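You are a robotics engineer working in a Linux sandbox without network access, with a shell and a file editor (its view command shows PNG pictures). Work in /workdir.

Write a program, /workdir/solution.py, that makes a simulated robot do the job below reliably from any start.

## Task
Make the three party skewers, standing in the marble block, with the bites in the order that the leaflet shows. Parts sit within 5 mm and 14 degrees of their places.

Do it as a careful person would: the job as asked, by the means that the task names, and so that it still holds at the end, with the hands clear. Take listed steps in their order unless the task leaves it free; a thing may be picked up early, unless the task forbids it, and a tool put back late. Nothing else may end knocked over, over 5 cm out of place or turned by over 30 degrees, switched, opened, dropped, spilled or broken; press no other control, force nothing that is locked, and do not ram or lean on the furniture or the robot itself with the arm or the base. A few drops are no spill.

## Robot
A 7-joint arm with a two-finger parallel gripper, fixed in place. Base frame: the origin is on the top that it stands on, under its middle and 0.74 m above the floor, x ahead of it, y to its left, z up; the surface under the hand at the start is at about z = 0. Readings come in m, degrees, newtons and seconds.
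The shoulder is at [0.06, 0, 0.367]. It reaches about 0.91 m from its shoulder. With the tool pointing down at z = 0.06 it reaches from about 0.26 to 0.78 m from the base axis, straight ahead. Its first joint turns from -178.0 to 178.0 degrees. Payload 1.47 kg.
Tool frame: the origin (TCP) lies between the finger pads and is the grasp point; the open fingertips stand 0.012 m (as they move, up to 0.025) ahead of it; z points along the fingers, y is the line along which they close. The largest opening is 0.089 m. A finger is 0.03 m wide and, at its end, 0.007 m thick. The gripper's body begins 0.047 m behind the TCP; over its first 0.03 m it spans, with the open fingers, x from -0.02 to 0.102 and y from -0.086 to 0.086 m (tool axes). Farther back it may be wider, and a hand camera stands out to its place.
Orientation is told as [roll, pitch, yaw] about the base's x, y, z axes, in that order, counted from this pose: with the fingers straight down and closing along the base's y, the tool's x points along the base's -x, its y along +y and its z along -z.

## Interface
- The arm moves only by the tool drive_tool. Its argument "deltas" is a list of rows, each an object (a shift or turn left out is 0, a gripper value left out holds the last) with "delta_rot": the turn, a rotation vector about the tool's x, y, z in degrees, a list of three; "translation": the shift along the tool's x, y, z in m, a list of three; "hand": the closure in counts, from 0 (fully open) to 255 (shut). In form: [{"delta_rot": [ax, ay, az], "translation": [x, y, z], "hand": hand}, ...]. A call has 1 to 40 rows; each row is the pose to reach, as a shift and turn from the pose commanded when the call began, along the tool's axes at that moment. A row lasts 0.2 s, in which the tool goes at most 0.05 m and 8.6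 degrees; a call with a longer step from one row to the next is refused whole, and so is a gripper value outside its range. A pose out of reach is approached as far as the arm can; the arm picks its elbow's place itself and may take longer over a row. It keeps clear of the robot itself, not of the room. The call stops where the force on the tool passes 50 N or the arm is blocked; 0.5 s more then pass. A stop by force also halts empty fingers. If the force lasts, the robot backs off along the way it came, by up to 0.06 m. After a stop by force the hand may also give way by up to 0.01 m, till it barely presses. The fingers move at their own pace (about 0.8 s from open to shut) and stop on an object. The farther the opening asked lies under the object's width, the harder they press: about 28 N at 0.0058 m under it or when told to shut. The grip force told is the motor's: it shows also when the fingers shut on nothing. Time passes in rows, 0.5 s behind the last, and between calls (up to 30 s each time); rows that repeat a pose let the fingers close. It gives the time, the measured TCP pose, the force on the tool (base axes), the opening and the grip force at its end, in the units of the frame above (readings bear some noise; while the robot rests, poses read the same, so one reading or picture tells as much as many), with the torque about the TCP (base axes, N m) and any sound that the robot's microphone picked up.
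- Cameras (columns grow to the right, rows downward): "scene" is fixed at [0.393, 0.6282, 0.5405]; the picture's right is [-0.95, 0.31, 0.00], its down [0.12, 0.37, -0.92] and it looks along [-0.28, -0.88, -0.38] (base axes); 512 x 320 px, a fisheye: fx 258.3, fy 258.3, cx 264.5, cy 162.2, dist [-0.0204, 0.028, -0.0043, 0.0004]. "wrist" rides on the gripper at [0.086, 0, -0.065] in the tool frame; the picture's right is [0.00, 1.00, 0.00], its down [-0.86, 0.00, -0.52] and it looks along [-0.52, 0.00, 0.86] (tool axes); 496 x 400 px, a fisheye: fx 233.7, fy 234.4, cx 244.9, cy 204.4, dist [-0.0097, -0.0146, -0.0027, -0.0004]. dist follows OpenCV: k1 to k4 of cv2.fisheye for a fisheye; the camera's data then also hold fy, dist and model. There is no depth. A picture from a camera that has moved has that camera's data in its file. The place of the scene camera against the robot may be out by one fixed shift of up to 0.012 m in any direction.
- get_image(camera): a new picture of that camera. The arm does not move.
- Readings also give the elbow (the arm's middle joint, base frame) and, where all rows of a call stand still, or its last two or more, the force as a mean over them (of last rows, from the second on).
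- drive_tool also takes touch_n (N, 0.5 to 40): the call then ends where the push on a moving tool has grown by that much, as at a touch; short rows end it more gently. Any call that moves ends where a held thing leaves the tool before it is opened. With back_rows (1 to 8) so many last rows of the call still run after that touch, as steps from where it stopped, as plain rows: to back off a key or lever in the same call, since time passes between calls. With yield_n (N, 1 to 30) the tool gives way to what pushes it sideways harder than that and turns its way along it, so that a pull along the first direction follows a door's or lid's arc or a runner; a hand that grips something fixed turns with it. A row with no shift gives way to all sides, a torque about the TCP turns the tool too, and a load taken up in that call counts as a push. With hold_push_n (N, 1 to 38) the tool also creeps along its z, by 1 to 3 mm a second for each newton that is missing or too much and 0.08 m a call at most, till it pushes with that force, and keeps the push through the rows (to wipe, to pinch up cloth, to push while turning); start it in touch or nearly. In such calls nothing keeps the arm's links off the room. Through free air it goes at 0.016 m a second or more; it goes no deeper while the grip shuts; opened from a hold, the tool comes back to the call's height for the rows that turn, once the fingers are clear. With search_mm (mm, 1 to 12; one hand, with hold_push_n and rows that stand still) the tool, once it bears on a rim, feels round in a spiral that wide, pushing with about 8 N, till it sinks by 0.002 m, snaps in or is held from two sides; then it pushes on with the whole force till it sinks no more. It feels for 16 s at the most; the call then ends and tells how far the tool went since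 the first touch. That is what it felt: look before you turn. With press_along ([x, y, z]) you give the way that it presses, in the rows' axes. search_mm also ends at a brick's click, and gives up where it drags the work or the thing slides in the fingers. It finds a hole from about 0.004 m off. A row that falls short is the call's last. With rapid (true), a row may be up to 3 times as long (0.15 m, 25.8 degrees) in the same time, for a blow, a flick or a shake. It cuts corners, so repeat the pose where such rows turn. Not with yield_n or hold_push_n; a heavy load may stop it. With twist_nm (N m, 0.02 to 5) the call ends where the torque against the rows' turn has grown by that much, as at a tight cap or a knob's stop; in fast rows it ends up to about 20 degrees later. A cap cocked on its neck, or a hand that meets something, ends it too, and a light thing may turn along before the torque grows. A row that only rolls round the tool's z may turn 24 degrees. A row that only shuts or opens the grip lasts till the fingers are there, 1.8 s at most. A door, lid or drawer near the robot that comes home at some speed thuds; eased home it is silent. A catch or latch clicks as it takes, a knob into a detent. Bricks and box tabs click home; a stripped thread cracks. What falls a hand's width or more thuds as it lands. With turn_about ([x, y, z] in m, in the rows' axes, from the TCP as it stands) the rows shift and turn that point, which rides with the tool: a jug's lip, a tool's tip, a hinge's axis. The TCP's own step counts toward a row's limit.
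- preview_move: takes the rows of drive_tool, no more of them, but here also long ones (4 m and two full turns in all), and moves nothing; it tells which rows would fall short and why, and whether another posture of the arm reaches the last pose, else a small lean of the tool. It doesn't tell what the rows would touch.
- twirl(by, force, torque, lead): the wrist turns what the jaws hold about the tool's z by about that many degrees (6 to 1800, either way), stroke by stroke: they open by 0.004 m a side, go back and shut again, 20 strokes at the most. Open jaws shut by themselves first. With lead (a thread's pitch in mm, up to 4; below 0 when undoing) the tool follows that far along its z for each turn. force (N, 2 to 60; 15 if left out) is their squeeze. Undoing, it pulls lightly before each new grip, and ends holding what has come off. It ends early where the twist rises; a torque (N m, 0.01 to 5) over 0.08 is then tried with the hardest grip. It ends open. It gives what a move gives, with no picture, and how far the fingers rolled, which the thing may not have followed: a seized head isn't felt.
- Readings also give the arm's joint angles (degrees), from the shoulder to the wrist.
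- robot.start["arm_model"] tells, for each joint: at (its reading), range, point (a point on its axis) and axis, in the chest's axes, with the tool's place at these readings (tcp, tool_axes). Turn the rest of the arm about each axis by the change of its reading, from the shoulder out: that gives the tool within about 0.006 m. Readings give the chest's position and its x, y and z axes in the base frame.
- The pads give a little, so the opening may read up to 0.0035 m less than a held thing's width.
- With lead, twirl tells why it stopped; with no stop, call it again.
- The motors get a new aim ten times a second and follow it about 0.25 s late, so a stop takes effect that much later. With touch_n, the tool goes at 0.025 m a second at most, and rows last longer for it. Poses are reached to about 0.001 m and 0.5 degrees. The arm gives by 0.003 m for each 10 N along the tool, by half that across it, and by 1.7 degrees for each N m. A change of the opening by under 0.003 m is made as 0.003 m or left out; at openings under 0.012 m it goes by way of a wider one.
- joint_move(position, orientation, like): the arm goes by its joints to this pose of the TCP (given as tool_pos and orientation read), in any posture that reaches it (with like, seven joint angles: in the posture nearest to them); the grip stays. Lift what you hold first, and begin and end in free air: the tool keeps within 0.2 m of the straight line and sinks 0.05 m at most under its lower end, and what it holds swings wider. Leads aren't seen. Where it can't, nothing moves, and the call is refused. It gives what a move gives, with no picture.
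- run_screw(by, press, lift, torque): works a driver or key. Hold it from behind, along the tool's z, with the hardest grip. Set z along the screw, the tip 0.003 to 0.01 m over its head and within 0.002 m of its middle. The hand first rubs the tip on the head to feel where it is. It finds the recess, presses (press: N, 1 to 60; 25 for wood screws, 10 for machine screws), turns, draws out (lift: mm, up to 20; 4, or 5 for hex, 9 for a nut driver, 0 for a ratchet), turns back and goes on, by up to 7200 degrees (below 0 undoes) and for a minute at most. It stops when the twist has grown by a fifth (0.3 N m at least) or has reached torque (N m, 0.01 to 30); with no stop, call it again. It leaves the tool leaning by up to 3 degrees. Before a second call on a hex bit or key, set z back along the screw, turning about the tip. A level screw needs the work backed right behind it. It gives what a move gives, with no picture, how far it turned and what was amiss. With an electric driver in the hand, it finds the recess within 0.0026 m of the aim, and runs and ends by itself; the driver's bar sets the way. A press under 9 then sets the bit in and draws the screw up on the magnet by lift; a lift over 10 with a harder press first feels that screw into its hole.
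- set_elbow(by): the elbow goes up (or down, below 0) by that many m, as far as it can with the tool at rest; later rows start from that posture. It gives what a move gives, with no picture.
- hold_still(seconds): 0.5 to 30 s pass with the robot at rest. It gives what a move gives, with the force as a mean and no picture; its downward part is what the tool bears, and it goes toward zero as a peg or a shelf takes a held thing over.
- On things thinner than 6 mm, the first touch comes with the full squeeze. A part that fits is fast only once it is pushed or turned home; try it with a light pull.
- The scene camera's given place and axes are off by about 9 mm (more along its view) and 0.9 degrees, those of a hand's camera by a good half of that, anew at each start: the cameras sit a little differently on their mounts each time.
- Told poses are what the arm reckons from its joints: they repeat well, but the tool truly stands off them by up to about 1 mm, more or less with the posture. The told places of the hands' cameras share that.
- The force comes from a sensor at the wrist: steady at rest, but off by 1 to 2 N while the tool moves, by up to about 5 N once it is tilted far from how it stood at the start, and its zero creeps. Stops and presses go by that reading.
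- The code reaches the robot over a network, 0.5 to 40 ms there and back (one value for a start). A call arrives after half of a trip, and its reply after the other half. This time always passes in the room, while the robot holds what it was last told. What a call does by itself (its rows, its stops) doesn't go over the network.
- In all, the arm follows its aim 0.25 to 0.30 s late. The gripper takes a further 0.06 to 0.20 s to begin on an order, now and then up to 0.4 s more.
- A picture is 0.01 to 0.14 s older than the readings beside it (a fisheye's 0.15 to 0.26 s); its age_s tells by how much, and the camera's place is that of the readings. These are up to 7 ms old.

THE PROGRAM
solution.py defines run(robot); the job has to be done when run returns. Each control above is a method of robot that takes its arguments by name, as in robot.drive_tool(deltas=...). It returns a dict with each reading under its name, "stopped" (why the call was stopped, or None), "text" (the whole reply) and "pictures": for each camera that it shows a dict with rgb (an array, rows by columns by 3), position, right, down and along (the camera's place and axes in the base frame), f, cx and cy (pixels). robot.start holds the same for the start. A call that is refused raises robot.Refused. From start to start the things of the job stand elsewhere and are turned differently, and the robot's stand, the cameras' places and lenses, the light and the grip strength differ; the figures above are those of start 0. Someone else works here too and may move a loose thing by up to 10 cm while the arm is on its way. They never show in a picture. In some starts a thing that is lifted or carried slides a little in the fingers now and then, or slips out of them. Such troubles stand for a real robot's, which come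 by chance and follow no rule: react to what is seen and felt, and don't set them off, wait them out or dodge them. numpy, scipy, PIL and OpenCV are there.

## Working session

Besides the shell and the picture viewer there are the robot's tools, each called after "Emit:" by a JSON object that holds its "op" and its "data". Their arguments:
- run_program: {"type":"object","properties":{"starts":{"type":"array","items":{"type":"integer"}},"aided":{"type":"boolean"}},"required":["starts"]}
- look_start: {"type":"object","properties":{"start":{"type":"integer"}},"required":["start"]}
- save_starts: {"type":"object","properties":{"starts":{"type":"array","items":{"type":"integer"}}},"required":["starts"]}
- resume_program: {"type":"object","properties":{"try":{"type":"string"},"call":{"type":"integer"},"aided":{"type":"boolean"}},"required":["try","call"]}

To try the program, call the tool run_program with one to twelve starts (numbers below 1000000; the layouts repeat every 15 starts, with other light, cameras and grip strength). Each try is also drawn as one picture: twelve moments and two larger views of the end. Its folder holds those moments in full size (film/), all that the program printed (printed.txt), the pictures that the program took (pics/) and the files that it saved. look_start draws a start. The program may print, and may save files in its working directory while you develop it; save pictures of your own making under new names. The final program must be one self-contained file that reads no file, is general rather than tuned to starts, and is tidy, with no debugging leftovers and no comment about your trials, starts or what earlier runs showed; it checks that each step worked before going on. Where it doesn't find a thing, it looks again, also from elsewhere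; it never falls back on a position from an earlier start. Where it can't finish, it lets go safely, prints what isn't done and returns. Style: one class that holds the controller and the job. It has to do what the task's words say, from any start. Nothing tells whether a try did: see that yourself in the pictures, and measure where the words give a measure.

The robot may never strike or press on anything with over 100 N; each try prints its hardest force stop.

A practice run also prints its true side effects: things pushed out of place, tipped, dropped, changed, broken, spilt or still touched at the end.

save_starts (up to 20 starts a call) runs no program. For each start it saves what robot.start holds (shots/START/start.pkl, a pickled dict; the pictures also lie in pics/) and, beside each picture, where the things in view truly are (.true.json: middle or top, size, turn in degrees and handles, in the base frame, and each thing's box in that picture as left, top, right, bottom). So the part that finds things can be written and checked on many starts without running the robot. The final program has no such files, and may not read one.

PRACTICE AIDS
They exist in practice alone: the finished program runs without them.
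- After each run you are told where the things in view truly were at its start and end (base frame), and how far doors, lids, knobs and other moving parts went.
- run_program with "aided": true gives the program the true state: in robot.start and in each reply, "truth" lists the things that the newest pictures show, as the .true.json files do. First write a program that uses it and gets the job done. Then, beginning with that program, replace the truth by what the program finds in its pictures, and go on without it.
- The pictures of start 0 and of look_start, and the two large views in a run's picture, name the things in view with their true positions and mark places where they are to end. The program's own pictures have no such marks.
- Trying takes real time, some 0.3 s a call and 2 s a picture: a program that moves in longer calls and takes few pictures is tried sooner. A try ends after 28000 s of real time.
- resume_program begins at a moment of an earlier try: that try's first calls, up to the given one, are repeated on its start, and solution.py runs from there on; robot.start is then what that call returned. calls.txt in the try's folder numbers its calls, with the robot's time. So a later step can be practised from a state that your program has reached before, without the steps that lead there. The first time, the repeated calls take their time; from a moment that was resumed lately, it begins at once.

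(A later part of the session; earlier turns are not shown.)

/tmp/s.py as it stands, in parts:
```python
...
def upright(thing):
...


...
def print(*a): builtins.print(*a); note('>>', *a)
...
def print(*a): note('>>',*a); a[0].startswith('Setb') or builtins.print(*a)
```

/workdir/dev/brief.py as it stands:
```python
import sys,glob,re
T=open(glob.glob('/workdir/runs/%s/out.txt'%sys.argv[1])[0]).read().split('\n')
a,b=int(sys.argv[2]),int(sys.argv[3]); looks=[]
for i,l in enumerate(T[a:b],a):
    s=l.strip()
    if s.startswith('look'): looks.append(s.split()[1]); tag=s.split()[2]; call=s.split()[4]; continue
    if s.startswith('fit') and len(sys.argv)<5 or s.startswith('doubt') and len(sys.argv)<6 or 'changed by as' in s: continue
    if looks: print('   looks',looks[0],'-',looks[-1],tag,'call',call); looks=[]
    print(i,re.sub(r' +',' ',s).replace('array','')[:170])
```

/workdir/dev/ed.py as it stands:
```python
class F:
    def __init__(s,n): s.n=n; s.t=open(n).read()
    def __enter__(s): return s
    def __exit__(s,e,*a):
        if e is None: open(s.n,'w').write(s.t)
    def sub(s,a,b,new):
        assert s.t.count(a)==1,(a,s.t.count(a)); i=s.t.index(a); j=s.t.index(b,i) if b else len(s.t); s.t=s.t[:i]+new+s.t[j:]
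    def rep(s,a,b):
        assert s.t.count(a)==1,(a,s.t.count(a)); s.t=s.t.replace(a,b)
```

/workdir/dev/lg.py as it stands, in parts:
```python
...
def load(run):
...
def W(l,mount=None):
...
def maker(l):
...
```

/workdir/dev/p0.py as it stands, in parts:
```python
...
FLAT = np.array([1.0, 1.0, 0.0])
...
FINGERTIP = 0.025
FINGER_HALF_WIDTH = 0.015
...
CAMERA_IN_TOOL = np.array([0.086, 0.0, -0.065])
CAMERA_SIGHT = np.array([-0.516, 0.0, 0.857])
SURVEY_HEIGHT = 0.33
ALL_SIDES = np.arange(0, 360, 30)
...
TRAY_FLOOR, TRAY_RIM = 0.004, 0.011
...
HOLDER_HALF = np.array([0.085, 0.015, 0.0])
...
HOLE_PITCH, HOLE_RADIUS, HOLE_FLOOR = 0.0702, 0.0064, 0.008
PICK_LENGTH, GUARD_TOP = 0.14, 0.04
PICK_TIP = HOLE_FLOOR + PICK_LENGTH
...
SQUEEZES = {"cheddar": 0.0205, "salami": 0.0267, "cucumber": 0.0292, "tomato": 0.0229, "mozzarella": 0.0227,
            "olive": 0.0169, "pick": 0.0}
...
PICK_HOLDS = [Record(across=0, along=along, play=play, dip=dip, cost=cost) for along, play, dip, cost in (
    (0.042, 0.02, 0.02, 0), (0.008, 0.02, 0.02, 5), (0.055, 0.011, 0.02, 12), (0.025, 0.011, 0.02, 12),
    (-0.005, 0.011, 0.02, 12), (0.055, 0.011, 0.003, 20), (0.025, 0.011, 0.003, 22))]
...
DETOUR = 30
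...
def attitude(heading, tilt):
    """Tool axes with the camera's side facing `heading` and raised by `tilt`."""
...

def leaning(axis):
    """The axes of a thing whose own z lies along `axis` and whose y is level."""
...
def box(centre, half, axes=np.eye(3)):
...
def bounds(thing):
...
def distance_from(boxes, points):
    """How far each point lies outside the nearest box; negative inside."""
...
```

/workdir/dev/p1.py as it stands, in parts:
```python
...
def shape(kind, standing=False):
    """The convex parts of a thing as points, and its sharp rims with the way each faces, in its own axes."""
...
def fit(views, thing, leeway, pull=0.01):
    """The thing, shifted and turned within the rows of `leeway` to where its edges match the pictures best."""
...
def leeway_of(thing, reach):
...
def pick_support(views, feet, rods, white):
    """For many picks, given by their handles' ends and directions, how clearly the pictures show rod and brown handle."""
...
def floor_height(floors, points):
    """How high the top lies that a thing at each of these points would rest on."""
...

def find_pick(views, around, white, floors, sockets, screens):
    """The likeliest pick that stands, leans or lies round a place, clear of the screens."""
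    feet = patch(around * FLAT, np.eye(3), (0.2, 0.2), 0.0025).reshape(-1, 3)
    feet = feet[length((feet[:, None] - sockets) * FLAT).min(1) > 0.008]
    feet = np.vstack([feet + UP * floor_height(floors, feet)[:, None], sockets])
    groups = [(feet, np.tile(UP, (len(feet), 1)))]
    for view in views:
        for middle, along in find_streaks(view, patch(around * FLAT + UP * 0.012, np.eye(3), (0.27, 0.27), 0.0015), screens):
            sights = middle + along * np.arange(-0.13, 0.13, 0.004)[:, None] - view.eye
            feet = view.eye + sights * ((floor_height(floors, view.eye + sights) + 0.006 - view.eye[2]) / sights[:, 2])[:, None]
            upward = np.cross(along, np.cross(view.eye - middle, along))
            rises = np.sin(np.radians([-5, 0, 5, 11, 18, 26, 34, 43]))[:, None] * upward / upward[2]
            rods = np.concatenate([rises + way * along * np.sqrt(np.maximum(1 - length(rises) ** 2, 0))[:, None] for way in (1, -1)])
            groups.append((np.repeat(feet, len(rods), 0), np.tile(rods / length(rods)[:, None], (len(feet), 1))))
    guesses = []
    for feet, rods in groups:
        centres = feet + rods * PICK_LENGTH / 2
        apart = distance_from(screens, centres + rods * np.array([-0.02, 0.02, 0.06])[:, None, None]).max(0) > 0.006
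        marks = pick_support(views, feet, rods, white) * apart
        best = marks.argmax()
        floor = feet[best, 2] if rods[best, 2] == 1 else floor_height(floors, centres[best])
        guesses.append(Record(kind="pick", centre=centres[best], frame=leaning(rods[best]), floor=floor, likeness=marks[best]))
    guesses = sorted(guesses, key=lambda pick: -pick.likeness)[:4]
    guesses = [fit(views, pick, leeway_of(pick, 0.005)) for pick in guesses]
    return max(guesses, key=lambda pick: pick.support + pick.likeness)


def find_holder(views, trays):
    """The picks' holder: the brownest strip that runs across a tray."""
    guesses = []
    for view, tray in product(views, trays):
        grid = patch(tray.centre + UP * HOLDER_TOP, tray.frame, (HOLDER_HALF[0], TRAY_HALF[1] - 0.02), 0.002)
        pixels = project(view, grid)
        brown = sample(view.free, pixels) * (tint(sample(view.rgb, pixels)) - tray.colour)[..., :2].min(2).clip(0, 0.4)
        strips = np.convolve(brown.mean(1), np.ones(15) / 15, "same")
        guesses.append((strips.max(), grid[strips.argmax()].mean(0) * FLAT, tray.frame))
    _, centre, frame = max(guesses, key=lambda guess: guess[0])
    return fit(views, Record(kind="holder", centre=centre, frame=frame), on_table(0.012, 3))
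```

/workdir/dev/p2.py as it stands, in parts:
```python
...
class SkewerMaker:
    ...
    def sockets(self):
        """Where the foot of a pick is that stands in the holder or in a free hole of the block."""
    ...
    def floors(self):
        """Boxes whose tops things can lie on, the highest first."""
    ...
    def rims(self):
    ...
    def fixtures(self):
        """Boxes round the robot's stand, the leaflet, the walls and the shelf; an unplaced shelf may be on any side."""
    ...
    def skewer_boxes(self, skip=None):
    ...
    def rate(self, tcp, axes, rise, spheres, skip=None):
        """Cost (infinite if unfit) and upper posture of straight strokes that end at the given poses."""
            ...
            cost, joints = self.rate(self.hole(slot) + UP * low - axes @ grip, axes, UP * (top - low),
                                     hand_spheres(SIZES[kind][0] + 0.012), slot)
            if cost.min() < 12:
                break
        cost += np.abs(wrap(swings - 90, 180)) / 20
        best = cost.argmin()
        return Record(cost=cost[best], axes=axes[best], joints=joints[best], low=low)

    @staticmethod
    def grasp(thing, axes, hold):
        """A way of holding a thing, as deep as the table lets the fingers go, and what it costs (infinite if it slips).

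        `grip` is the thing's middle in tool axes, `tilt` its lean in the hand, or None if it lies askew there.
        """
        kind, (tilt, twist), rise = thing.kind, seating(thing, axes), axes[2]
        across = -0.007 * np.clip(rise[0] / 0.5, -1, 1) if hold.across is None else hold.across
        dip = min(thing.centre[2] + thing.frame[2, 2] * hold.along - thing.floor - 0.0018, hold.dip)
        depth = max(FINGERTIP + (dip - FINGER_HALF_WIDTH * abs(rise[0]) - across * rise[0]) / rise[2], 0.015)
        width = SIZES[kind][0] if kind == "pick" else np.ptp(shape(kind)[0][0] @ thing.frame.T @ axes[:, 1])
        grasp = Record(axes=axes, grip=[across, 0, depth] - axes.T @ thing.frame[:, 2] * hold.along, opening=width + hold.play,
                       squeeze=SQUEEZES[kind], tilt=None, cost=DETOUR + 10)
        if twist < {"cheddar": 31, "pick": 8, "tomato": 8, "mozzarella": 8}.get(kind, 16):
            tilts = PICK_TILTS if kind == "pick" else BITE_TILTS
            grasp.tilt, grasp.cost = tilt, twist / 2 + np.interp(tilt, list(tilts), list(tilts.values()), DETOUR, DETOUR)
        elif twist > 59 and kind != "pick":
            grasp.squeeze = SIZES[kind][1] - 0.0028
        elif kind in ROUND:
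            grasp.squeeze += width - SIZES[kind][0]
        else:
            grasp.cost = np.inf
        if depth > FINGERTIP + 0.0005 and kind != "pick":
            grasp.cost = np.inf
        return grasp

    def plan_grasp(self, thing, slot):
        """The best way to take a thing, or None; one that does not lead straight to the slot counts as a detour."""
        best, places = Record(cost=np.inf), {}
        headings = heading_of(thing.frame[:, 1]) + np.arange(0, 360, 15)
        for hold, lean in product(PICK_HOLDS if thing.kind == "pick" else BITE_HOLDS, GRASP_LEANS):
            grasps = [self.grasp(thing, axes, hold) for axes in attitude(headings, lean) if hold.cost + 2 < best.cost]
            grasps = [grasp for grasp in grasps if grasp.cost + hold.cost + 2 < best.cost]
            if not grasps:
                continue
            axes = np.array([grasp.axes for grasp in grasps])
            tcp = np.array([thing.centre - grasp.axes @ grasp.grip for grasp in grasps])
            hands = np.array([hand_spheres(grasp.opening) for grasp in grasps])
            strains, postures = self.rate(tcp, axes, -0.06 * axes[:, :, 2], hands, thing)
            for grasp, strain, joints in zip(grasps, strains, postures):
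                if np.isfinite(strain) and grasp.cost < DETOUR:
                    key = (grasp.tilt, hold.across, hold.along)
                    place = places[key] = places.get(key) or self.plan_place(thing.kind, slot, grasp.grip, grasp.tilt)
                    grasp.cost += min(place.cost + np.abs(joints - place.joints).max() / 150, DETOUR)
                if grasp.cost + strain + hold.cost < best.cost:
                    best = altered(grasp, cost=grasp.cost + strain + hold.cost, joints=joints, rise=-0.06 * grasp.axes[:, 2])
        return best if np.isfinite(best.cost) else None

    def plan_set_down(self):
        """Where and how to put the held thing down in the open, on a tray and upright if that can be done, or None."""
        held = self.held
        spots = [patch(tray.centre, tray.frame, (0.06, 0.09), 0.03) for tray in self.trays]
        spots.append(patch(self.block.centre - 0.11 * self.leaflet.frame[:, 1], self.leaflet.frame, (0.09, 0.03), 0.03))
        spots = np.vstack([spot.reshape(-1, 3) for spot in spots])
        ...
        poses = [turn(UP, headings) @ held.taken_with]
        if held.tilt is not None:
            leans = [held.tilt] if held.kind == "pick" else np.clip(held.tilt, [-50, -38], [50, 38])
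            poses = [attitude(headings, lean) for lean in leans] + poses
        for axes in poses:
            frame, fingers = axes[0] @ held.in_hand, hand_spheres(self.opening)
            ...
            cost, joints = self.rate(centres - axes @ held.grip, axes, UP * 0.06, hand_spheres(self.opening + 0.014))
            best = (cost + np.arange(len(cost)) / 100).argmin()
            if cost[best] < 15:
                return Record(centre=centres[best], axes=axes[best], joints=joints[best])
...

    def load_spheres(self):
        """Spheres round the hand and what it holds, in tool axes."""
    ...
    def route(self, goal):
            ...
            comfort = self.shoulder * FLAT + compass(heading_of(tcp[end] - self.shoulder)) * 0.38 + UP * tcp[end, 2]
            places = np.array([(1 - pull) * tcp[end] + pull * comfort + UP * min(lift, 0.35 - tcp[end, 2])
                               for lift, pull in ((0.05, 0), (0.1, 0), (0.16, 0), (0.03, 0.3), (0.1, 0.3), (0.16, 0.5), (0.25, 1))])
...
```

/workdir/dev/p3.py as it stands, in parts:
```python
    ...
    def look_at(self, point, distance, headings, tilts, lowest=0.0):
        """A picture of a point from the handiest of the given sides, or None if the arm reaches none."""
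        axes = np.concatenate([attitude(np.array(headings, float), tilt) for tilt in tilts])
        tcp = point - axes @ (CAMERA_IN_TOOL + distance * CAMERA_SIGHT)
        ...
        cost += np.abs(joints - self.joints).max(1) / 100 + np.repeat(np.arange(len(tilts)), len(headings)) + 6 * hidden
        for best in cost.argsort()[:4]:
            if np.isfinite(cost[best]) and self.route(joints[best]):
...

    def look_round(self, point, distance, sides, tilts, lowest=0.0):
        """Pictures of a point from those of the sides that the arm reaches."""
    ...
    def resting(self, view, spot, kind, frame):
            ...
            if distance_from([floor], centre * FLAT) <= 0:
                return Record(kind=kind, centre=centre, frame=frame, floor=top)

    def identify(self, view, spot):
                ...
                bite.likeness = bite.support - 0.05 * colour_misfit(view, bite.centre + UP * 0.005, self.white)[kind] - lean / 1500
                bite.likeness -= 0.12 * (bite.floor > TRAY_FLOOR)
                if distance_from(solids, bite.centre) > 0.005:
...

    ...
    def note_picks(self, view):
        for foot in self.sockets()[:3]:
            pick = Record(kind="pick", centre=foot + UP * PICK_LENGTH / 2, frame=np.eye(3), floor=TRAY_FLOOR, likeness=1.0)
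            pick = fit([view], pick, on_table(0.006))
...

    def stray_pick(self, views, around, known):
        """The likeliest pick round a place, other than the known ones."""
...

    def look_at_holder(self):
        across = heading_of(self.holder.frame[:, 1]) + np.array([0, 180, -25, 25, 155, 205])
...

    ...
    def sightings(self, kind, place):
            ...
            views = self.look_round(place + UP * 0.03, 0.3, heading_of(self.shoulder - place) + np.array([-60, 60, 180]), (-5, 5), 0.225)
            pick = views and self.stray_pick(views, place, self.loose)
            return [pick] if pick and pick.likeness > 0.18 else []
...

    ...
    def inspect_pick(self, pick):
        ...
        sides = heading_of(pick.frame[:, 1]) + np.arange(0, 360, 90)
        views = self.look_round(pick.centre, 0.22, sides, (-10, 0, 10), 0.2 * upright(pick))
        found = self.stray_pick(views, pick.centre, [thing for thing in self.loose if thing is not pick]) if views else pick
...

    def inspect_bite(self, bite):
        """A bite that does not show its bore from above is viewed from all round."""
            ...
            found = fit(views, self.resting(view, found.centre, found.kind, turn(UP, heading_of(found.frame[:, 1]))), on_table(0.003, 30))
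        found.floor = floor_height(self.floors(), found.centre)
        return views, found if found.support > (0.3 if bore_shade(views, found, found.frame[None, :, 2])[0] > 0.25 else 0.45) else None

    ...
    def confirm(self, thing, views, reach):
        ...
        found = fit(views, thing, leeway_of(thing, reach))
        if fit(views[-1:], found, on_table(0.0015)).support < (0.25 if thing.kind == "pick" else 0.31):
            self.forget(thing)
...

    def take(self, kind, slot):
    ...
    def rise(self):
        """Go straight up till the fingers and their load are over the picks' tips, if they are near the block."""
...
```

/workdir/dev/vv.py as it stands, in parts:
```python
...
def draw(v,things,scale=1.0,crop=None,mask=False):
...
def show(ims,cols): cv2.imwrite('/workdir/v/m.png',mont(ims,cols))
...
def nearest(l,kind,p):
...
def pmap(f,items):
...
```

```bash
cd /workdir/dev; sed -i "s/'',s,1)/'',s,count=1)/" rep2.py; python brief.py 025_start203 47 200 f | grep -v 'new \|take_stock\|note_picks' | cut -c1-150; echo; python brief.py 025_start205 103 140 f | cut -c1-170;  python brief.py 025_start205 345 360 f | cut -c1-170
```

```text
47 DROP pick [0.3491 0.2909 0.1835]
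48 >> Setback: the pick is not in the fingers
49 STEP pick 0 1
   looks 16 - 16 look_at_holder call 60
   looks 17 - 19 sightings call 70
57 stray 3 pick [0.2681 0.3119 0.0125] like 0.39 sup 0.39 lean 85 err [ 0.1 -0.1 -0.5] 84
   looks 20 - 20 inspect_pick call 75
59 stray 1 pick [0.2497 0.2455 0.035 ] like 0.18 sup 0.29 lean 66 err [-18.3 -66.5 22. ] 84
60 fit inspect_pick pick 1 sup 0.28 shift [ 0.1 -0.4 0.2] err [-18.2 -67. 22.2] 84
61 inspected None pick [0.2681 0.3119 0.0125] like 0.39 sup 0.39 lean 85 err [ 0.1 -0.1 -0.5] 84
   looks 21 - 23 sightings call 86
65 stray 3 pick [0.3905 0.4425 0.0218] like 0.44 sup 0.53 lean 85 err [ 22.5 7.5 -52.2] 0
   looks 24 - 25 inspect_pick call 94
68 stray 2 pick [0.2815 0.3274 0.0241] like 0.36 sup 0.28 lean 71 err [13.5 15.4 11.1] 84
69 fit inspect_pick pick 2 sup 0.29 shift [-0.5 -0.6 -0.5] err [12.9 14.9 10.6] 84
70 inspected 2 pick [0.2809 0.3269 0.0236] like 0.36 sup 0.29 lean 71 err [12.9 14.9 10.6] 84
   looks 26 - 29 inspect_pick call 107
75 stray 4 pick [0.2674 0.313 0.0128] like 0.45 sup 0.48 lean 83 err [-0.6 1. -0.2] 84
76 fit inspect_pick pick 4 sup 0.47 shift [-0. 0. -0.1] err [-0.6 1.1 -0.3] 84
77 inspected 4 pick [0.2674 0.3131 0.0127] like 0.45 sup 0.47 lean 83 err [-0.6 1.1 -0.3] 84
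78 plan pick [0.2674 0.3131 0.0127] (45, 'lean -38', ([-17.7, -0. , 50.6]), 32.2)
   looks 30 - 30 take call 111
80 fit confirm pick 5 sup 0.46 shift [0.4 0. 0.4] err [-0.2 1.1 0.1] 84
81 fit confirm pick 1 sup 0.38 shift [ 0.4 -0.3 0. ] err [0.2 0.8 0.1] 84
   looks 31 - 31 take call 115
83 fit confirm pick 6 sup 0.44 shift [-0.3 -0.1 -0.2] err [-0.5 1. -0.1] 84
84 fit confirm pick 1 sup 0.25 shift [ 0. -0.9 0. ] err [-0.4 0. -0.1] 84
85 >> Setback: the pick is not where it was
86 STEP pick 0 2
   looks 32 - 32 look_at_holder call 122
   looks 33 - 35 sightings call 131
94 stray 3 pick [0.2689 0.3116 0.0127] like 0.31 sup 0.41 lean 83 err [ 0.9 -0.4 -0.3] 84
   looks 36 - 39 inspect_pick call 143
99 stray 4 pick [0.2693 0.3112 0.0125] like 0.38 sup 0.43 lean 83 err [ 1.3 -0.8 -0.5] 84
100 fit inspect_pick pick 4 sup 0.44 shift [-0.5 0.6 0.2] err [ 0.9 -0.2 -0.3] 84
101 inspected 4 pick [0.2689 0.3118 0.0127] like 0.38 sup 0.44 lean 83 err [ 0.9 -0.2 -0.3] 84
   looks 40 - 43 inspect_pick call 155
106 stray 4 pick [0.2685 0.3122 0.0128] like 0.22 sup 0.44 lean 83 err [ 0.5 0.2 -0.2] 84
107 fit inspect_pick pick 4 sup 0.44 shift [-0.2 0.2 -0.1] err [ 0.3 0.4 -0.3] 84
108 inspected None pick [0.2689 0.3118 0.0127] like 0.38 sup 0.44 lean 83 err [ 0.9 -0.2 -0.3] 84
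109 >> Setback: the pick is not where it was
110 STEP pick 0 3
   looks 44 - 46 find_block_again call 165
114 fit find_block_again block 3 sup 0.59 shift [0.2 0.1 0. ] err [-0.3 0.8 0. ] 0
   looks 49 - 49 look_at_holder call 174
   looks 50 - 50 look_at_holder call 178
   looks 51 - 53 sightings call 187
145 stray 3 pick [0.3525 0.4598 0.003 ] like 0.18 sup 0.33 lean 95 err [-15.5 24.8 -71. ] 0
   looks 54 - 56 inspect_pick call 201
149 stray 3 pick [0.2676 0.3093 0.0037] like 0.34 sup 0.40 lean 88 err [-0.4 -2.7 -9.3] 84
150 fit inspect_pick pick 3 sup 0.39 shift [-0.3 0. -0.4] err [-0.8 -2.6 -9.8] 84
151 inspected 3 pick [0.2672 0.3094 0.0032] like 0.34 sup 0.39 lean 88 err [-0.8 -2.6 -9.8] 84
   looks 57 - 60 inspect_pick call 215
156 stray 4 pick [0.268 0.3127 0.0128] like 0.24 sup 0.47 lean 83 err [ 0. 0.7 -0.2] 84
157 fit inspect_pick pick 4 sup 0.47 shift [-0.2 0.3 0.1] err [-0.2 1. -0.1] 84
158 inspected None pick [0.2672 0.3094 0.0032] like 0.34 sup 0.39 lean 88 err [-0.8 -2.6 -9.8] 84
159 >> Setback: the pick is not where it was
160 STEP pick 0 4
   looks 61 - 61 look_at_holder call 219
   looks 62 - 64 sightings call 228
168 stray 3 pick [0.3439 0.4484 0.0402] like 0.29 sup 0.43 lean 65 err [-24.1 13.4 -33.8] 0
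   looks 65 - 68 inspect_pick call 244
173 stray 4 pick [0.2645 0.3105 0.0056] like 0.24 sup 0.35 lean 91 err [-3.5 -1.5 -7.4] 84
174 fit inspect_pick pick 4 sup 0.35 shift [-0. 0.3 0.5] err [-3.5 -1.2 -6.9] 84
175 inspected None pick [0.3439 0.4484 0.0402] like 0.29 sup 0.43 lean 65 err [-24.1 13.4 -33.8] 0
   looks 69 - 71 sightings call 254
179 stray 3 pick [0.353 0.4392 0.0099] like 0.21 sup 0.51 lean 89 err [-15. 4.2 -64.1] 0
   looks 72 - 75 inspect_pick call 272
184 stray 4 pick [0.2684 0.3112 0.0065] like 0.34 sup 0.36 lean 87 err [ 0.4 -0.8 -6.5] 84
185 fit inspect_pick pick 4 sup 0.36 shift [ 0.1 -0. -0.2] err [ 0.4 -0.8 -6.7] 84
186 inspected 4 pick [0.2684 0.3112 0.0063] like 0.34 sup 0.36 lean 86 err [ 0.4 -0.8 -6.7] 84
   looks 76 - 76 look_at_holder call 276
188 fit inspect_pick pick 1 sup 0.46 shift [ 0.9 -0. 0. ] err [0.9 1. 0. ] 0
189 inspected 1 pick [0.3689 0.436 0.074 ] like 1.00 sup 0.46 lean 0 err [0.9 1. 0. ] 0
190 plan pick [0.3689 0.436 0.074 ] (0, 'lean 0', ([ 0., 0., 57.]), 1.6)
   looks 77 - 77 take call 280
192 fit confirm pick 2 sup 0.47 shift [-0.8 0.1 0. ] err [0. 1.1 0. ] 0
193 fit confirm pick 1 sup 0.48 shift [-0.2 0.1 0. ] err [-0.2 1.2 0. ] 0
   looks 78 - 78 take call 283
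195 fit confirm pick 3 sup 0.49 shift [-0.2 0.1 0. ] err [-0.1 1.2 0. ] 0
196 fit confirm pick 1 sup 0.52 shift [-0.1 0. 0. ] err [-0.2 1.3 0. ] 0
197 grip 0.0 0.0039 25.1
   looks 79 - 79 place call 288
199 fit check_load pick 1 sup 0.45 shift [0.1 0.3 2.4] err [1.1 0.7 2.9] 0

103 DROP pick [0.536 0.1176 0.3515]
104 >> Setback: the pick is not in the fingers
105 STEP pick 2 1
   looks 33 - 33 look_at_holder call 138
107 fit note_picks pick 1 sup 0.14 shift [2.6 3. 0. ] err [-47.2 42.4 62. ] 85
108 fit note_picks pick 1 sup 0.16 shift [3.1 1.7 0. ] err [-87. 85.6 62. ] 85
109 fit note_picks pick 1 sup 0.14 shift [4. 1. 0.] err [-126.3 129.3 62. ] 85
   looks 34 - 35 sightings call 145
112 stray 2 pick [0.4298 0.1059 0.0108] like 0.51 sup 0.54 lean 84 err [-0.2 -3.1 -1.2] 85
   looks 36 - 38 inspect_pick call 162
116 stray 3 pick [0.4298 0.1068 0.0112] like 0.59 sup 0.53 lean 84 err [-0.2 -2.2 -0.8] 85
117 fit inspect_pick pick 3 sup 0.54 shift [-0.1 0.5 0.1] err [-0.3 -1.7 -0.7] 85
118 inspected 3 pick [0.4297 0.1073 0.0113] like 0.59 sup 0.54 lean 84 err [-0.3 -1.7 -0.7] 85
   looks 39 - 42 inspect_pick call 175
123 stray 4 pick [0.4302 0.1059 0.0115] like 0.59 sup 0.50 lean 84 err [ 0.2 -3.1 -0.5] 85
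124 fit inspect_pick pick 4 sup 0.53 shift [-0.5 1.7 0.2] err [-0.3 -1.4 -0.3] 85
125 inspected 4 pick [0.4297 0.1076 0.0117] like 0.59 sup 0.53 lean 84 err [-0.3 -1.4 -0.3] 85
126 plan pick [0.4297 0.1076 0.0117] (64, 'lean -20', ([-49.4, 0. , 51.5]), 34.1)
   looks 43 - 43 take call 179
128 fit confirm pick 5 sup 0.52 shift [-0. 0.4 0.2] err [-0.3 -0.9 -0.1] 85
129 fit confirm pick 1 sup 0.48 shift [0.8 1.3 0. ] err [ 0.5 0.4 -0.1] 85
   looks 44 - 44 take call 183
131 fit confirm pick 6 sup 0.51 shift [ 0.1 0.4 -0.2] err [-0.2 -0.5 -0.3] 85
132 fit confirm pick 1 sup 0.46 shift [ 0.8 -0.1 0. ] err [ 0.6 -0.7 -0.3] 85
133 grip 0.0 0.0 21.7
134 >> Setback: the pick is not in the fingers
135 STEP pick 2 2
   looks 45 - 45 look_at_holder call 190
137 fit note_picks pick 1 sup 0.12 shift [7.6 6.3 0. ] err [-43.2 45.7 62. ] 85
138 fit note_picks pick 1 sup 0.13 shift [3.1 0.5 0. ] err [-88. 84.4 62. ] 85
139 fit note_picks pick 1 sup 0.15 shift [1.9 0.6 0. ] err [-129.4 129. 62. ] 85
   looks 150 - 152 inspect_pick call 535
348 stray 4 pick [0.4333 0.1015 0.0111] like 0.51 sup 0.46 lean 86 err [ 1.3 -6.5 -0.9] 85
349 fit inspect_pick pick 4 sup 0.50 shift [-0.5 2.6 0. ] err [ 0.9 -3.9 -0.8] 85
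350 inspected 4 pick [0.4329 0.1041 0.0112] like 0.51 sup 0.50 lean 85 err [ 0.9 -3.9 -0.8] 85
351 plan pick [0.4329 0.1041 0.0112] (65, 'lean -20', ([ 4.5, -0. , 18.9]), 34.4)
   looks 153 - 153 take call 539
353 fit confirm pick 5 sup 0.52 shift [-0.6 3.2 0.4] err [ 0.2 -0.6 -0.4] 85
354 fit confirm pick 1 sup 0.50 shift [0.2 1.2 0. ] err [ 0.4 0.6 -0.4] 85
356 >> Setback: the fingers touched something on the way to the pick
357 >> ABORT
358 END 917.2 cpu 220.850382188
359 
```

```bash
cd /workdir/dev; cat > t1.py <<'E'
from lg import *
ims=[]
for run,ks,kk in(('025_start203',[20,26,27,28,29,31],31),('025_start205',[39,43,44,153],44)):
    L=load(run); m=maker(L[kk]); views=[W(L[k]) for k in ks]
    p=[t for t in m.loose if t.kind=='pick' and not upright(t)][0]
    ims+=[draw(v,[p],1.3,300) for v in views]
show(ims,5)
E
python t1.py
```

```text
(no output)
```

View /workdir/v/m.png

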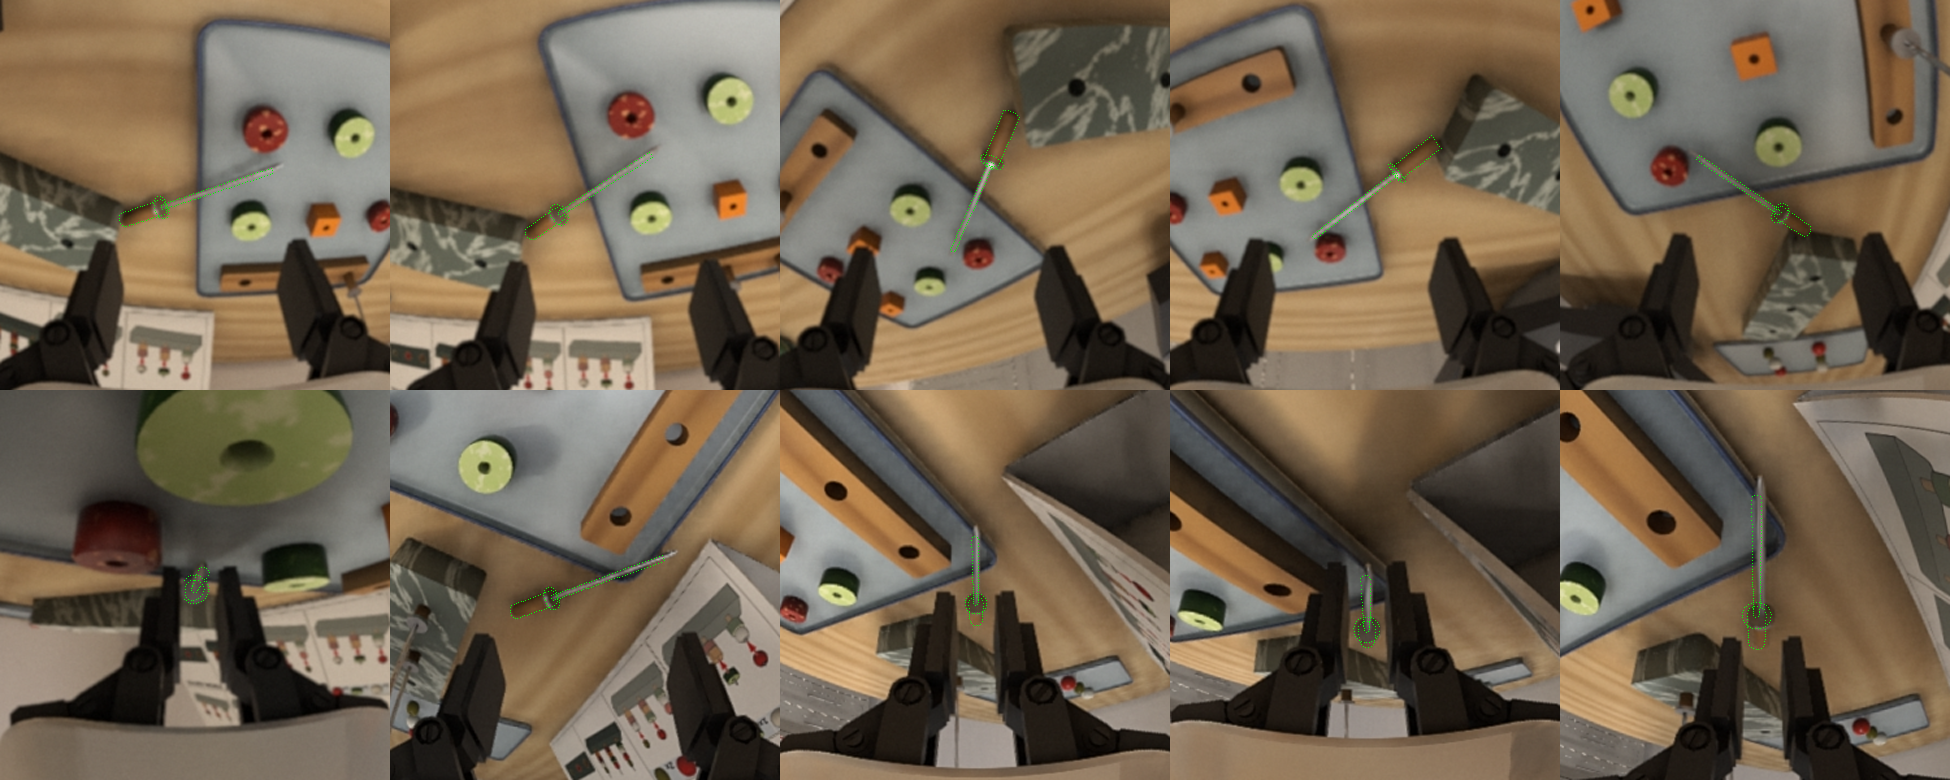

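```bash
cd /workdir/dev; python brief.py 025_start203 375 500 | grep -v 'new \|take_stock\|note_picks' | cut -c1-130 | head -40; grep REFUSED ../runs/025*/out.txt | sed 's/\([0-9]\.[0-9][0-9]\)[0-9]*/\1/g' | cut -c60-260;  python brief.py 025_start204 256 275 f | cut -c1-150; python brief.py 025_start204 304 340 | cut -c1-150; grep -n 'thud' ../runs/025_start204/out.txt | cut -c1-100
```

```text
375 DROP pick [0.2666 0.0836 0.1857]
   looks 148 - 153 sees_in_place call 588
387 >> Setback: the pick is not on its seat
388 STEP pick 2 1
   looks 154 - 157 sightings call 602
396 stray 3 pick [0.2015 0.1061 0.0433] like 0.75 sup 0.48 lean 86 err [-0.5 0.1 -0.7] 85
397 inspected None pick [0.2015 0.1061 0.0433] like 0.75 sup 0.48 lean 86 err [-0.5 0.1 -0.7] 85
   looks 158 - 160 sightings call 611
401 stray 3 pick [0.2002 0.1069 0.0438] like 0.73 sup 0.43 lean 85 err [-1.8 0.9 -0.2] 85
402 inspected None pick [0.2002 0.1069 0.0438] like 0.73 sup 0.43 lean 85 err [-1.8 0.9 -0.2] 85
   looks 161 - 163 sightings call 620
406 stray 3 pick [0.2029 0.1064 0.0434] like 0.74 sup 0.47 lean 85 err [ 0.9 0.4 -0.6] 85
407 inspected None pick [0.2029 0.1064 0.0434] like 0.74 sup 0.47 lean 85 err [ 0.9 0.4 -0.6] 85
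   looks 164 - 164 sightings call 623
409 stray 1 pick [0.2478 0.0789 0.0466] like 0.17 sup 0.45 lean 52 err [ 45.8 -27.1 2.6] 85
   looks 165 - 167 sightings call 632
413 stray 3 pick [0.2026 0.1076 0.0463] like 0.54 sup 0.41 lean 85 err [0.6 1.6 2.3] 85
414 inspected None pick [0.2026 0.1076 0.0463] like 0.54 sup 0.41 lean 85 err [0.6 1.6 2.3] 85
   looks 168 - 169 sightings call 638
417 stray 2 pick [0.2028 0.1068 0.0449] like 0.77 sup 0.54 lean 83 err [0.8 0.8 0.9] 85
418 inspected None pick [0.2028 0.1068 0.0449] like 0.77 sup 0.54 lean 83 err [0.8 0.8 0.9] 85
   looks 170 - 172 sightings call 647
422 stray 3 pick [0.357 0.4321 0.003 ] like 0.17 sup 0.38 lean 94 err [ 43. 222.1 -75. ] 0
   looks 173 - 175 sightings call 656
426 stray 3 pick [0.3502 0.4458 0.0115] like 0.38 sup 0.54 lean 89 err [ 36.2 235.8 -66.5] 0
   looks 176 - 179 inspect_pick call 668
431 stray 4 pick [0.3837 0.4444 0.0106] like 0.29 sup 0.41 lean 89 err [ 69.7 234.4 -67.4] 0
433 inspected None pick [0.3502 0.4458 0.0115] like 0.38 sup 0.54 lean 89 err [ 36.2 235.8 -66.5] 0
   looks 180 - 181 sightings call 676
436 stray 2 pick [0.4887 0.0408 0.07 ] like 0.07 sup 0.23 lean 0 err [ 202.7 -105.2 -8. ] 0
   looks 182 - 184 sightings call 687
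440 stray 3 pick [0.3905 0.4393 0.0256] like 0.35 sup 0.50 lean 81 err [ 76.5 229.3 -52.4] 0
   looks 185 - 188 inspect_pick call 700
445 stray 4 pick [0.3848 0.4538 0.0139] like 0.32 sup 0.46 lean 92 err [ 70.8 243.8 -64.1] 0
447 inspected 4 pick [0.3849 0.4539 0.0142] like 0.32 sup 0.46 lean 92 err [ 70.9 243.9 -63.8] 0
   looks 189 - 192 inspect_pick call 713
452 stray 4 pick [0.3857 0.4448 0.0134] like 0.34 sup 0.45 lean 91 err [ 71.7 234.8 -64.6] 0
454 inspected 4 pick [0.3859 0.4449 0.0138] like 0.34 sup 0.45 lean 91 err [ 71.9 234.9 -64.2] 0
455 plan pick [0.3859 0.4449 0.0138] None
456 >> Setback: the pick cannot be reached
und no way there; nothing moved {'position': [0.35, 0.24, 0.33], 'orientation': [0.03, 30.12, -134.67], 'like': [62.52, -41.09, -26.16, 159.85, -26.78, 29.97, 12.35]}
und no way there; nothing moved {'position': [0.38, -0.06, 0.25], 'orientation': [2.54e-14, 38.0, 67.44], 'like': [8.48, -6.67, 0.56, 140.09, -33.37, 72.07, 139.41]}
und no way there; nothing moved {'position': [0.41, 0.16, 0.15], 'orientation': [2.60, 13.27, 163.04], 'like': [11.34, 1.76, 15.18, 149.49, -29.63, 23.68, 70.45]}
und no way there; nothing moved {'position': [0.32, 0.15, 0.24], 'orientation': [-3.18e-15, 63.99, -38.70], 'like': [-0.79, 14.89, 2.17, 127.47, 35.09, 93.94, -156.46]}
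und no way there; nothing moved {'position': [0.14, -0.21, 0.22], 'orientation': [-1.27e-14, -4.99, 43.56], 'like': [-71.75, -40.70, 0.22, 168.62, 5.75, 54.34, 61.39]}
und no way there; nothing moved {'position': [0.14, -0.21, 0.22], 'orientation': [-1.27e-14, -4.99, 43.56], 'like': [-71.75, -40.70, 0.22, 168.62, 5.75, 54.34, 61.39]}
und no way there; nothing moved {'position': [0.14, -0.21, 0.22], 'orientation': [-1.27e-14, -4.99, 43.56], 'like': [-71.75, -40.70, 0.22, 168.62, 5.75, 54.34, 61.39]}
256 DROP salami [ 0.3018 -0.0026 0.1782]
257 >> Setback: the salami is not in the fingers
258 STEP salami 1 1
   looks 106 - 108 sightings call 411
262 new salami [0.2462 0.2041 0.012 ] like 0.50 sup 0.53 lean 0 err [-0.8 -1.9 -7. ] 43
   looks 109 - 109 inspect_bite call 414
264 inspected 1 salami [0.2499 0.1776 0.012 ] like 0.62 sup 0.65 lean 0 err [-0.1 -0.4 0. ] 0 shade 0.97
265 plan salami [0.2499 0.1776 0.012 ] (-30, 'lean -30', ([ 7. , 0. , 22.5]), 9.2)
   looks 110 - 110 take call 418
267 fit confirm salami 2 sup 0.51 shift [0. 0. 0.] err [-0.1 -0.3 0. ] 0
268 fit confirm salami 1 sup 0.42 shift [-0.4 1.5 0. ] err [-0.5 1.2 0. ] 0
   looks 111 - 111 take call 421
270 fit confirm salami 3 sup 0.38 shift [ 0. -0. 0.] err [-0.1 -0.3 0. ] 0
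271 fit confirm salami 1 sup 0.18 shift [0.8 0.2 0. ] err [ 0.7 -0.1 0. ] 0
272 >> Setback: the salami is not where it was
273 STEP salami 1 2
304 DROP cheddar [ 0.4712 -0.1218 0.229 ]
305 !! 471 745.2 ['heard: thud, thud'] [0.471, -0.1216, 0.2299] [-0.2, 1.0, -1.2] 0.0204 0.1
306 >> Setback: the cheddar is not in the fingers
307 STEP cheddar 2 1
   looks 122 - 125 sees_in_place call 485
316 >> Setback: the cheddar is not on its seat
317 STEP cheddar 2 2
   looks 126 - 140 inspect_bite call 540
335 inspected None cheddar [0.4102 0.1639 0.028 ] like 0.24 sup 0.43 lean 0 err [221.2 44.9 14. ] 0
47:   !! 51 81.2  ['heard: thud'] [0.5157, 0.1381, 0.3215] [-0.4, 0.2, 0.3] 0.012 0.1
97:   !! 126 187.6  ['heard: thud'] [0.4427, 0.1663, 0.2402] [-1.0, 0.5, -0.1] 0.012 0.2
256:   !! 399 627.9  ['heard: thud'] [0.3018, -0.0026, 0.1782] [-0.9, 0.8, -0.8] 0.0384 0.1
304:   !! 470 744.0  ['heard: thud, thud'] [0.4712, -0.1218, 0.229] [-0.3, 1.1, -1.4] 0.0316 0.0
306:   !! 471 745.2  ['heard: thud, thud'] [0.471, -0.1216, 0.2299] [-0.2, 1.0, -1.2] 0.0204 0.1
```

View /workdir/runs/025_start203/film.png

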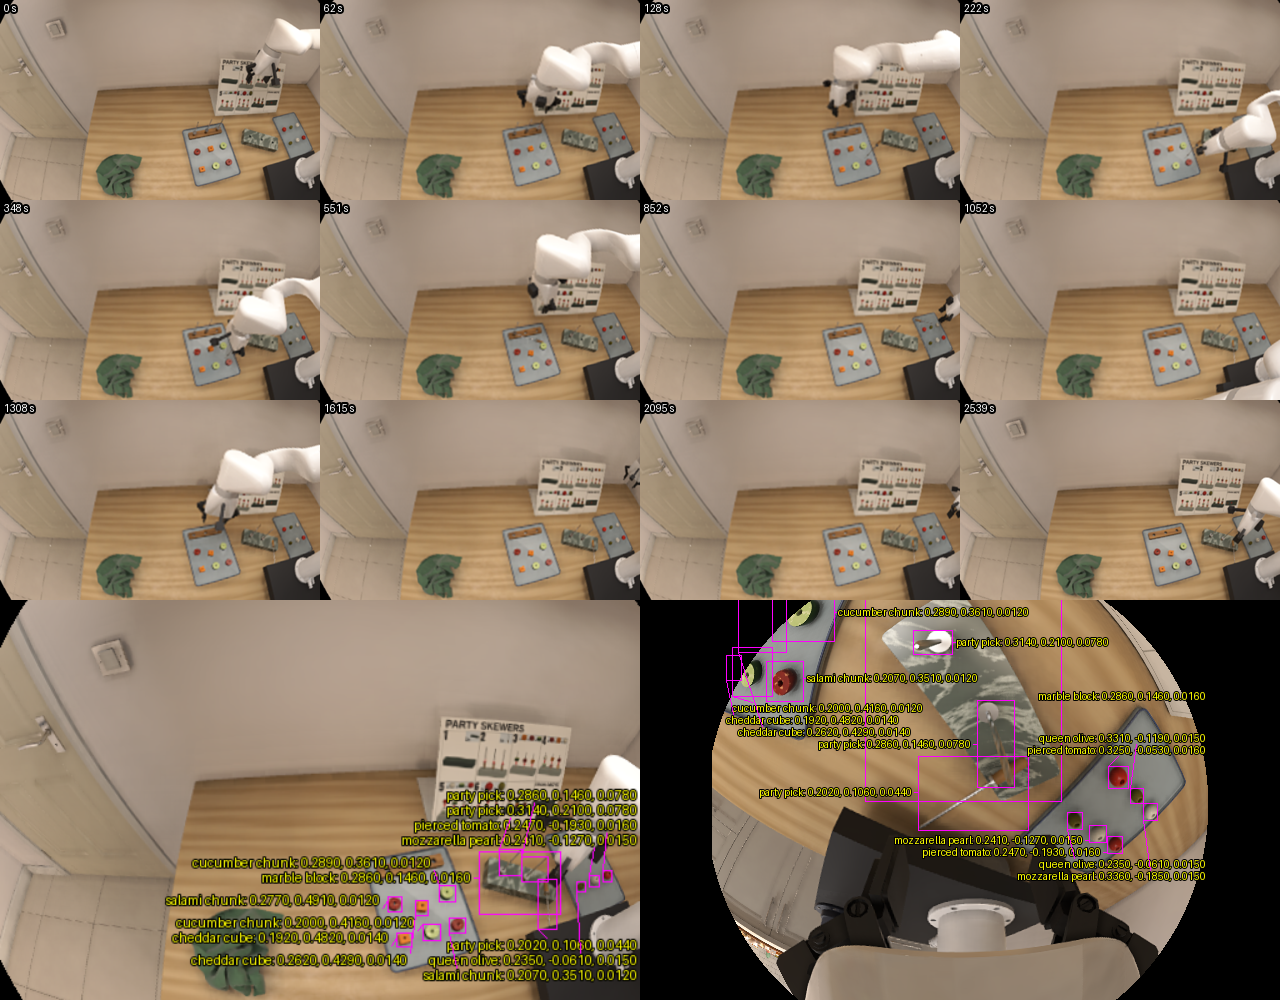

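```bash
cd /workdir/dev; python - <<'E'
from ed import F
with F('p0.py') as f:
    f.sub("    (0.042, 0.02, 0.02, 0), (0.008","BITE_TILTS","""    (0.042, 0.02, 0.02, 0), (0.008, 0.02, 0.02, 5), (0.042, 0.011, 0.02, 12), (0.025, 0.011, 0.02, 12),
    (-0.005, 0.016, 0.02, 12), (0.042, 0.011, 0.006, 18), (0.02, 0.011, 0.006, 20), (-0.054, 0.012, 0.02, 0))]
""")
    f.rep("PICK_LENGTH, GUARD_TOP = 0.14, 0.04","PICK_LENGTH, GUARD_TOP, HANDLE_WIDTH = 0.14, 0.04, 0.012")
with F('p1.py') as f:
    f.rep("def find_pick(views, around, white, floors, sockets, screens):","def find_pick(views, around, white, floors, sockets, screens, earlier=()):")
    f.sub("        apart = distance_from(screens, centres","def find_holder(",'''        tips = feet + rods * PICK_LENGTH
        apart = distance_from(screens, centres + rods * np.array([-0.05, -0.01, 0.03])[:, None, None]).max(0) > 0.006
        marks = pick_support(views, feet, rods, white) * apart * (tips[:, 2] > floor_height(floors, tips))
        best = marks.argmax()
        guesses.append(Record(kind="pick", centre=centres[best], frame=leaning(rods[best]), likeness=marks[best]))
    guesses = sorted(guesses, key=lambda pick: -pick.likeness)[:4] + list(earlier)
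    guesses = [fit(views, fit(views, pick, leeway_of(pick, 0.006)), leeway_of(pick, 0.002)) for pick in guesses]
    for pick in guesses:
        rod = pick.frame[None, :, 2]
        pick.likeness = pick_support(views, pick.centre - rod * PICK_LENGTH / 2, rod, white)[0]
    return max(guesses, key=lambda pick: pick.support + pick.likeness)


''')
with F('p2.py') as f:
    f.sub("        across = -0.007 * np.clip","        if twist < {","""        across = -0.007 * np.clip(rise[0] / 0.5, -1, 1) if hold.across is None else hold.across
        spot, by_handle = thing.centre + thing.frame[:, 2] * hold.along, hold.along < GUARD_TOP - PICK_LENGTH / 2
        dip = min(spot[2] - floor_height(floors, spot) - 0.0018, hold.dip)
        depth = max(FINGERTIP + (dip - FINGER_HALF_WIDTH * abs(rise[0]) - across * rise[0]) / rise[2], 0.015)
        width = np.ptp(shape(kind)[0][2 if by_handle else 0] @ thing.frame.T @ axes[:, 1])
        grasp = Record(axes=axes, grip=[across, 0, depth] - axes.T @ thing.frame[:, 2] * hold.along, opening=width + hold.play,
                       squeeze=SQUEEZES[kind], tilt=None, cost=DETOUR + 10)
""")
    f.rep("        if twist < {\"cheddar\"","        if by_handle and twist < 8:\n            grasp.squeeze = HANDLE_WIDTH / 2\n        elif twist < {\"cheddar\"")
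    f.rep("""        if depth > FINGERTIP + 0.0005 and kind != "pick":""","""        if depth > FINGERTIP + 0.0005 and (kind != "pick" or dip < 0.004 or abs(rise[0]) * FINGER_HALF_WIDTH > dip + 0.003):""")
    f.rep("    @staticmethod\n    def grasp(thing, axes, hold):","    @staticmethod\n    def grasp(thing, axes, hold, floors):")
    f.rep("self.grasp(thing, axes, hold) for","self.grasp(thing, axes, hold, floors) for")
    f.rep("        best, places = Record(cost=np.inf), {}\n","        best, places, floors = Record(cost=np.inf), {}, self.floors()\n")
    f.sub("        if held.tilt is not None:\n            leans","        for axes in poses:","""        if held.tilt is not None and held.kind != "pick":
            poses = [attitude(headings, lean) for lean in np.clip(held.tilt, [-50, -38], [50, 38])] + poses
""")
    f.rep("            best = (cost + np.arange(len(cost)) / 100).argmin()\n","""            outward = (axes @ held.in_hand[:, 2] * (centres - self.shoulder) * FLAT).sum(1)
            best = (cost + 10 * outward + np.arange(len(cost)) / 100).argmin()
""")
with F('p3.py') as f:
    f.sub("        axes = np.concatenate([attitude(np.array(headings","        for best in cost.argsort()[:4]","""        headings, ranks, scales = np.array(list(product(headings, range(len(tilts)), (1, 1.3)))).T
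        axes = attitude(headings, np.take(tilts, np.int32(ranks)))
        tcp = point - axes @ CAMERA_IN_TOOL - axes @ CAMERA_SIGHT * distance * scales[:, None]
        tcp[:, 2] = np.clip(tcp[:, 2], lowest, HIGHEST)
        cost, joints = self.rate(tcp, axes, np.zeros(3), self.load_spheres())
        screens = [screen for screen in self.fixtures() + self.floors() + self.skewer_boxes() if distance_from([screen], point) > 0.005]
        hidden = distance_from(screens, np.linspace(point, tcp + axes @ CAMERA_IN_TOOL, 50)[2:]).min(0) < 0.005
        cost += np.abs(joints - self.joints).max(1) / 100 + ranks + 20 * (scales - 1) + 6 * hidden
""")
    f.sub("    def stray_pick(","    def look_at_holder(",'''    def stray_pick(self, views, around, earlier=()):
        """The likeliest pick round a place; of the known ones only `earlier` counts."""
        screens = self.fixtures() + self.rims() + self.skewer_boxes()
        screens += [bounds(thing) for thing in self.loose if all(thing is not pick for pick in earlier)]
        screens += [box(self.holder.centre, HOLDER_HALF + [0.01, 0.006, 0.04], self.holder.frame)]
        return find_pick(views, around, self.white, self.floors(), self.sockets(), screens, earlier)

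''')
    f.rep("self.stray_pick(views, place, self.loose)","self.stray_pick(views, place)")
    f.sub("        views = self.look_round(pick.centre, 0.22","    def inspect_bite(","""        views = self.look_round(pick.centre, 0.22, sides, (-10, 0, 10, 25, 40), 0.2 * upright(pick))
        found = self.stray_pick(views, pick.centre, [pick]) if len(views) > 1 else pick
        return views, found if found.likeness > 0.25 and found.support > 0.33 else None

""")
    f.rep("< (0.25 if thing.kind == \"pick\" else 0.31)","< (0.2 if thing.kind == \"pick\" else 0.31)")
    f.rep("frame=np.eye(3), floor=TRAY_FLOOR, likeness=1.0)","frame=np.eye(3), likeness=1.0)")
    f.rep("        found.floor = floor_height(self.floors(), found.centre)\n","")
    f.rep("return Record(kind=kind, centre=centre, frame=frame, floor=top)","return Record(kind=kind, centre=centre, frame=frame)")
    f.rep("0.12 * (bite.floor > TRAY_FLOOR)","0.12 * (floor_height(solids, bite.centre) > 0)")
with F('p0.py') as f:
    f.rep("SURVEY_HEIGHT = 0.33","SURVEY_HEIGHT, HIGHEST = 0.33, 0.35")
with F('p2.py') as f:
    f.rep("min(lift, 0.35 - tcp[end, 2])","min(lift, HIGHEST - tcp[end, 2])")
E
grep -n "\.floor\b\|floor=" p?.py; cat > t1.py <<'E'
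from lg import *
def job(a):
    run,ks,around=a
    L=load(run); m=maker(L[ks[-1]]); m.loose=[t for t in m.loose if t.kind!='pick' or upright(t)]; views=[W(L[k]) for k in ks]
    p=m.stray_pick(views,np.array(around)); t=nearest(L[ks[-1]],'pick',p.centre); s='%s %s like %.2f sup %.2f %s err %s'%(run,ks,p.likeness,p.support,p.centre,t and 1000*(p.centre-t['centre']))
    if p.likeness>0.3 and len(ks)>2:
        m.loose.append(p); g=m.plan_grasp(p,1); s+=str(g and (g.tilt,round(np.degrees(np.arcsin(g.axes[2,0]))),g.grip*1000,g.opening,g.squeeze,g.cost))
    return s
A='025_start203'; B='025_start205'
for s in pmap(job,[(A,[17,18,19],[.35,.29,0]),(A,[21,22,23],[.35,.45,0]),(A,[24,25],[.39,.44,0]),(A,[26,27,28,29],[.28,.32,0]),(A,[40,41,42,43],[.27,.31,0]),(A,[54,55,56],[.35,.46,0]),(A,[57,58,59,60],[.27,.31,0]),(A,[65,66,67,68],[.34,.45,0]),(A,[155,156,157],[.26,.08,0]),(A,[176,177,178,179],[.35,.44,0]),(A,[185,186,187,188],[.39,.44,0]),(A,[189,190,191,192],[.39,.44,0]),(B,[39,40,41,42],[.43,.1,0]),('024_start208',[27,28,29,30],[.2,.5,0])]): print(s)
E
python t1.py
```

```text
025_start203 [17, 18, 19] like 0.41 sup 0.39 [0.27 0.31 0.01] err [-0.23  0.29 -0.56](46, -38, array([-17.95,   0.01,  42.32]), np.float64(0.015021321915688548), 0.0, np.float64(25.041163037663843))
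025_start203 [21, 22, 23] like 0.24 sup 0.36 [0.27 0.31 0.01] err [ 0.65  0.02 -3.56]
025_start203 [24, 25] like 0.29 sup 0.27 [0.29 0.32 0.03] err [18.96 11.46 12.13]
025_start203 [26, 27, 28, 29] like 0.39 sup 0.47 [0.27 0.31 0.01] err [-0.64  1.06 -0.25](45, -38, array([-17.68,  -0.01,  41.71]), np.float64(0.015028884817857614), 0.0, np.float64(24.77497024722079))
025_start203 [40, 41, 42, 43] like 0.36 sup 0.43 [0.27 0.31 0.01] err [ 0.72 -0.36 -0.64](52, -30, array([-19.76,  -0.02,  37.49]), np.float64(0.015076927123568142), 0.0, np.float64(26.377416054388476))
025_start203 [54, 55, 56] like 0.43 sup 0.40 [0.27 0.31 0.  ] err [-0.6  -2.85 -9.84]None
025_start203 [57, 58, 59, 60] like 0.40 sup 0.48 [0.27 0.31 0.01] err [-0.19  1.01 -0.08](45, -38, array([-17.71,  -0.  ,  41.52]), np.float64(0.015010893030319692), 0.0, np.float64(24.82531173518742))
025_start203 [65, 66, 67, 68] like 0.39 sup 0.45 [0.27 0.31 0.01] err [0.3  0.89 0.28](44, -38, array([-17.39,  -0.  ,  40.81]), np.float64(0.015016051873081433), 0.0, np.float64(24.737225750286573))
025_start203 [155, 156, 157] like 0.79 sup 0.47 [0.2  0.11 0.04] err [-0.38  0.07 -0.58](-124, -38, array([34.87, -0.01, -8.4 ]), np.float64(0.024025591059653607), 0.0, np.float64(32.568711419393246))
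025_start203 [176, 177, 178, 179] like 0.07 sup 0.25 [0.26 0.04 0.03] err [ 54.64 -63.68 -14.51]
025_start203 [185, 186, 187, 188] like 0.08 sup 0.22 [0.41 0.41 0.04] err [ 94.84 198.72 -41.26]
025_start203 [189, 190, 191, 192] like 0.09 sup 0.22 [0.39 0.41 0.03] err [ 80.44 199.91 -52.5 ]
025_start205 [39, 40, 41, 42] like 0.63 sup 0.50 [0.43 0.11 0.01] err [ 0.23 -3.45 -0.92](55, -30, array([-34.24,   0.  ,  51.06]), np.float64(0.015007223508270382), 0.0, np.float64(40.29886956271608))
024_start208 [27, 28, 29, 30] like 0.70 sup 0.55 [0.2  0.5  0.01] err [-0.34  0.34 -0.43]None
```

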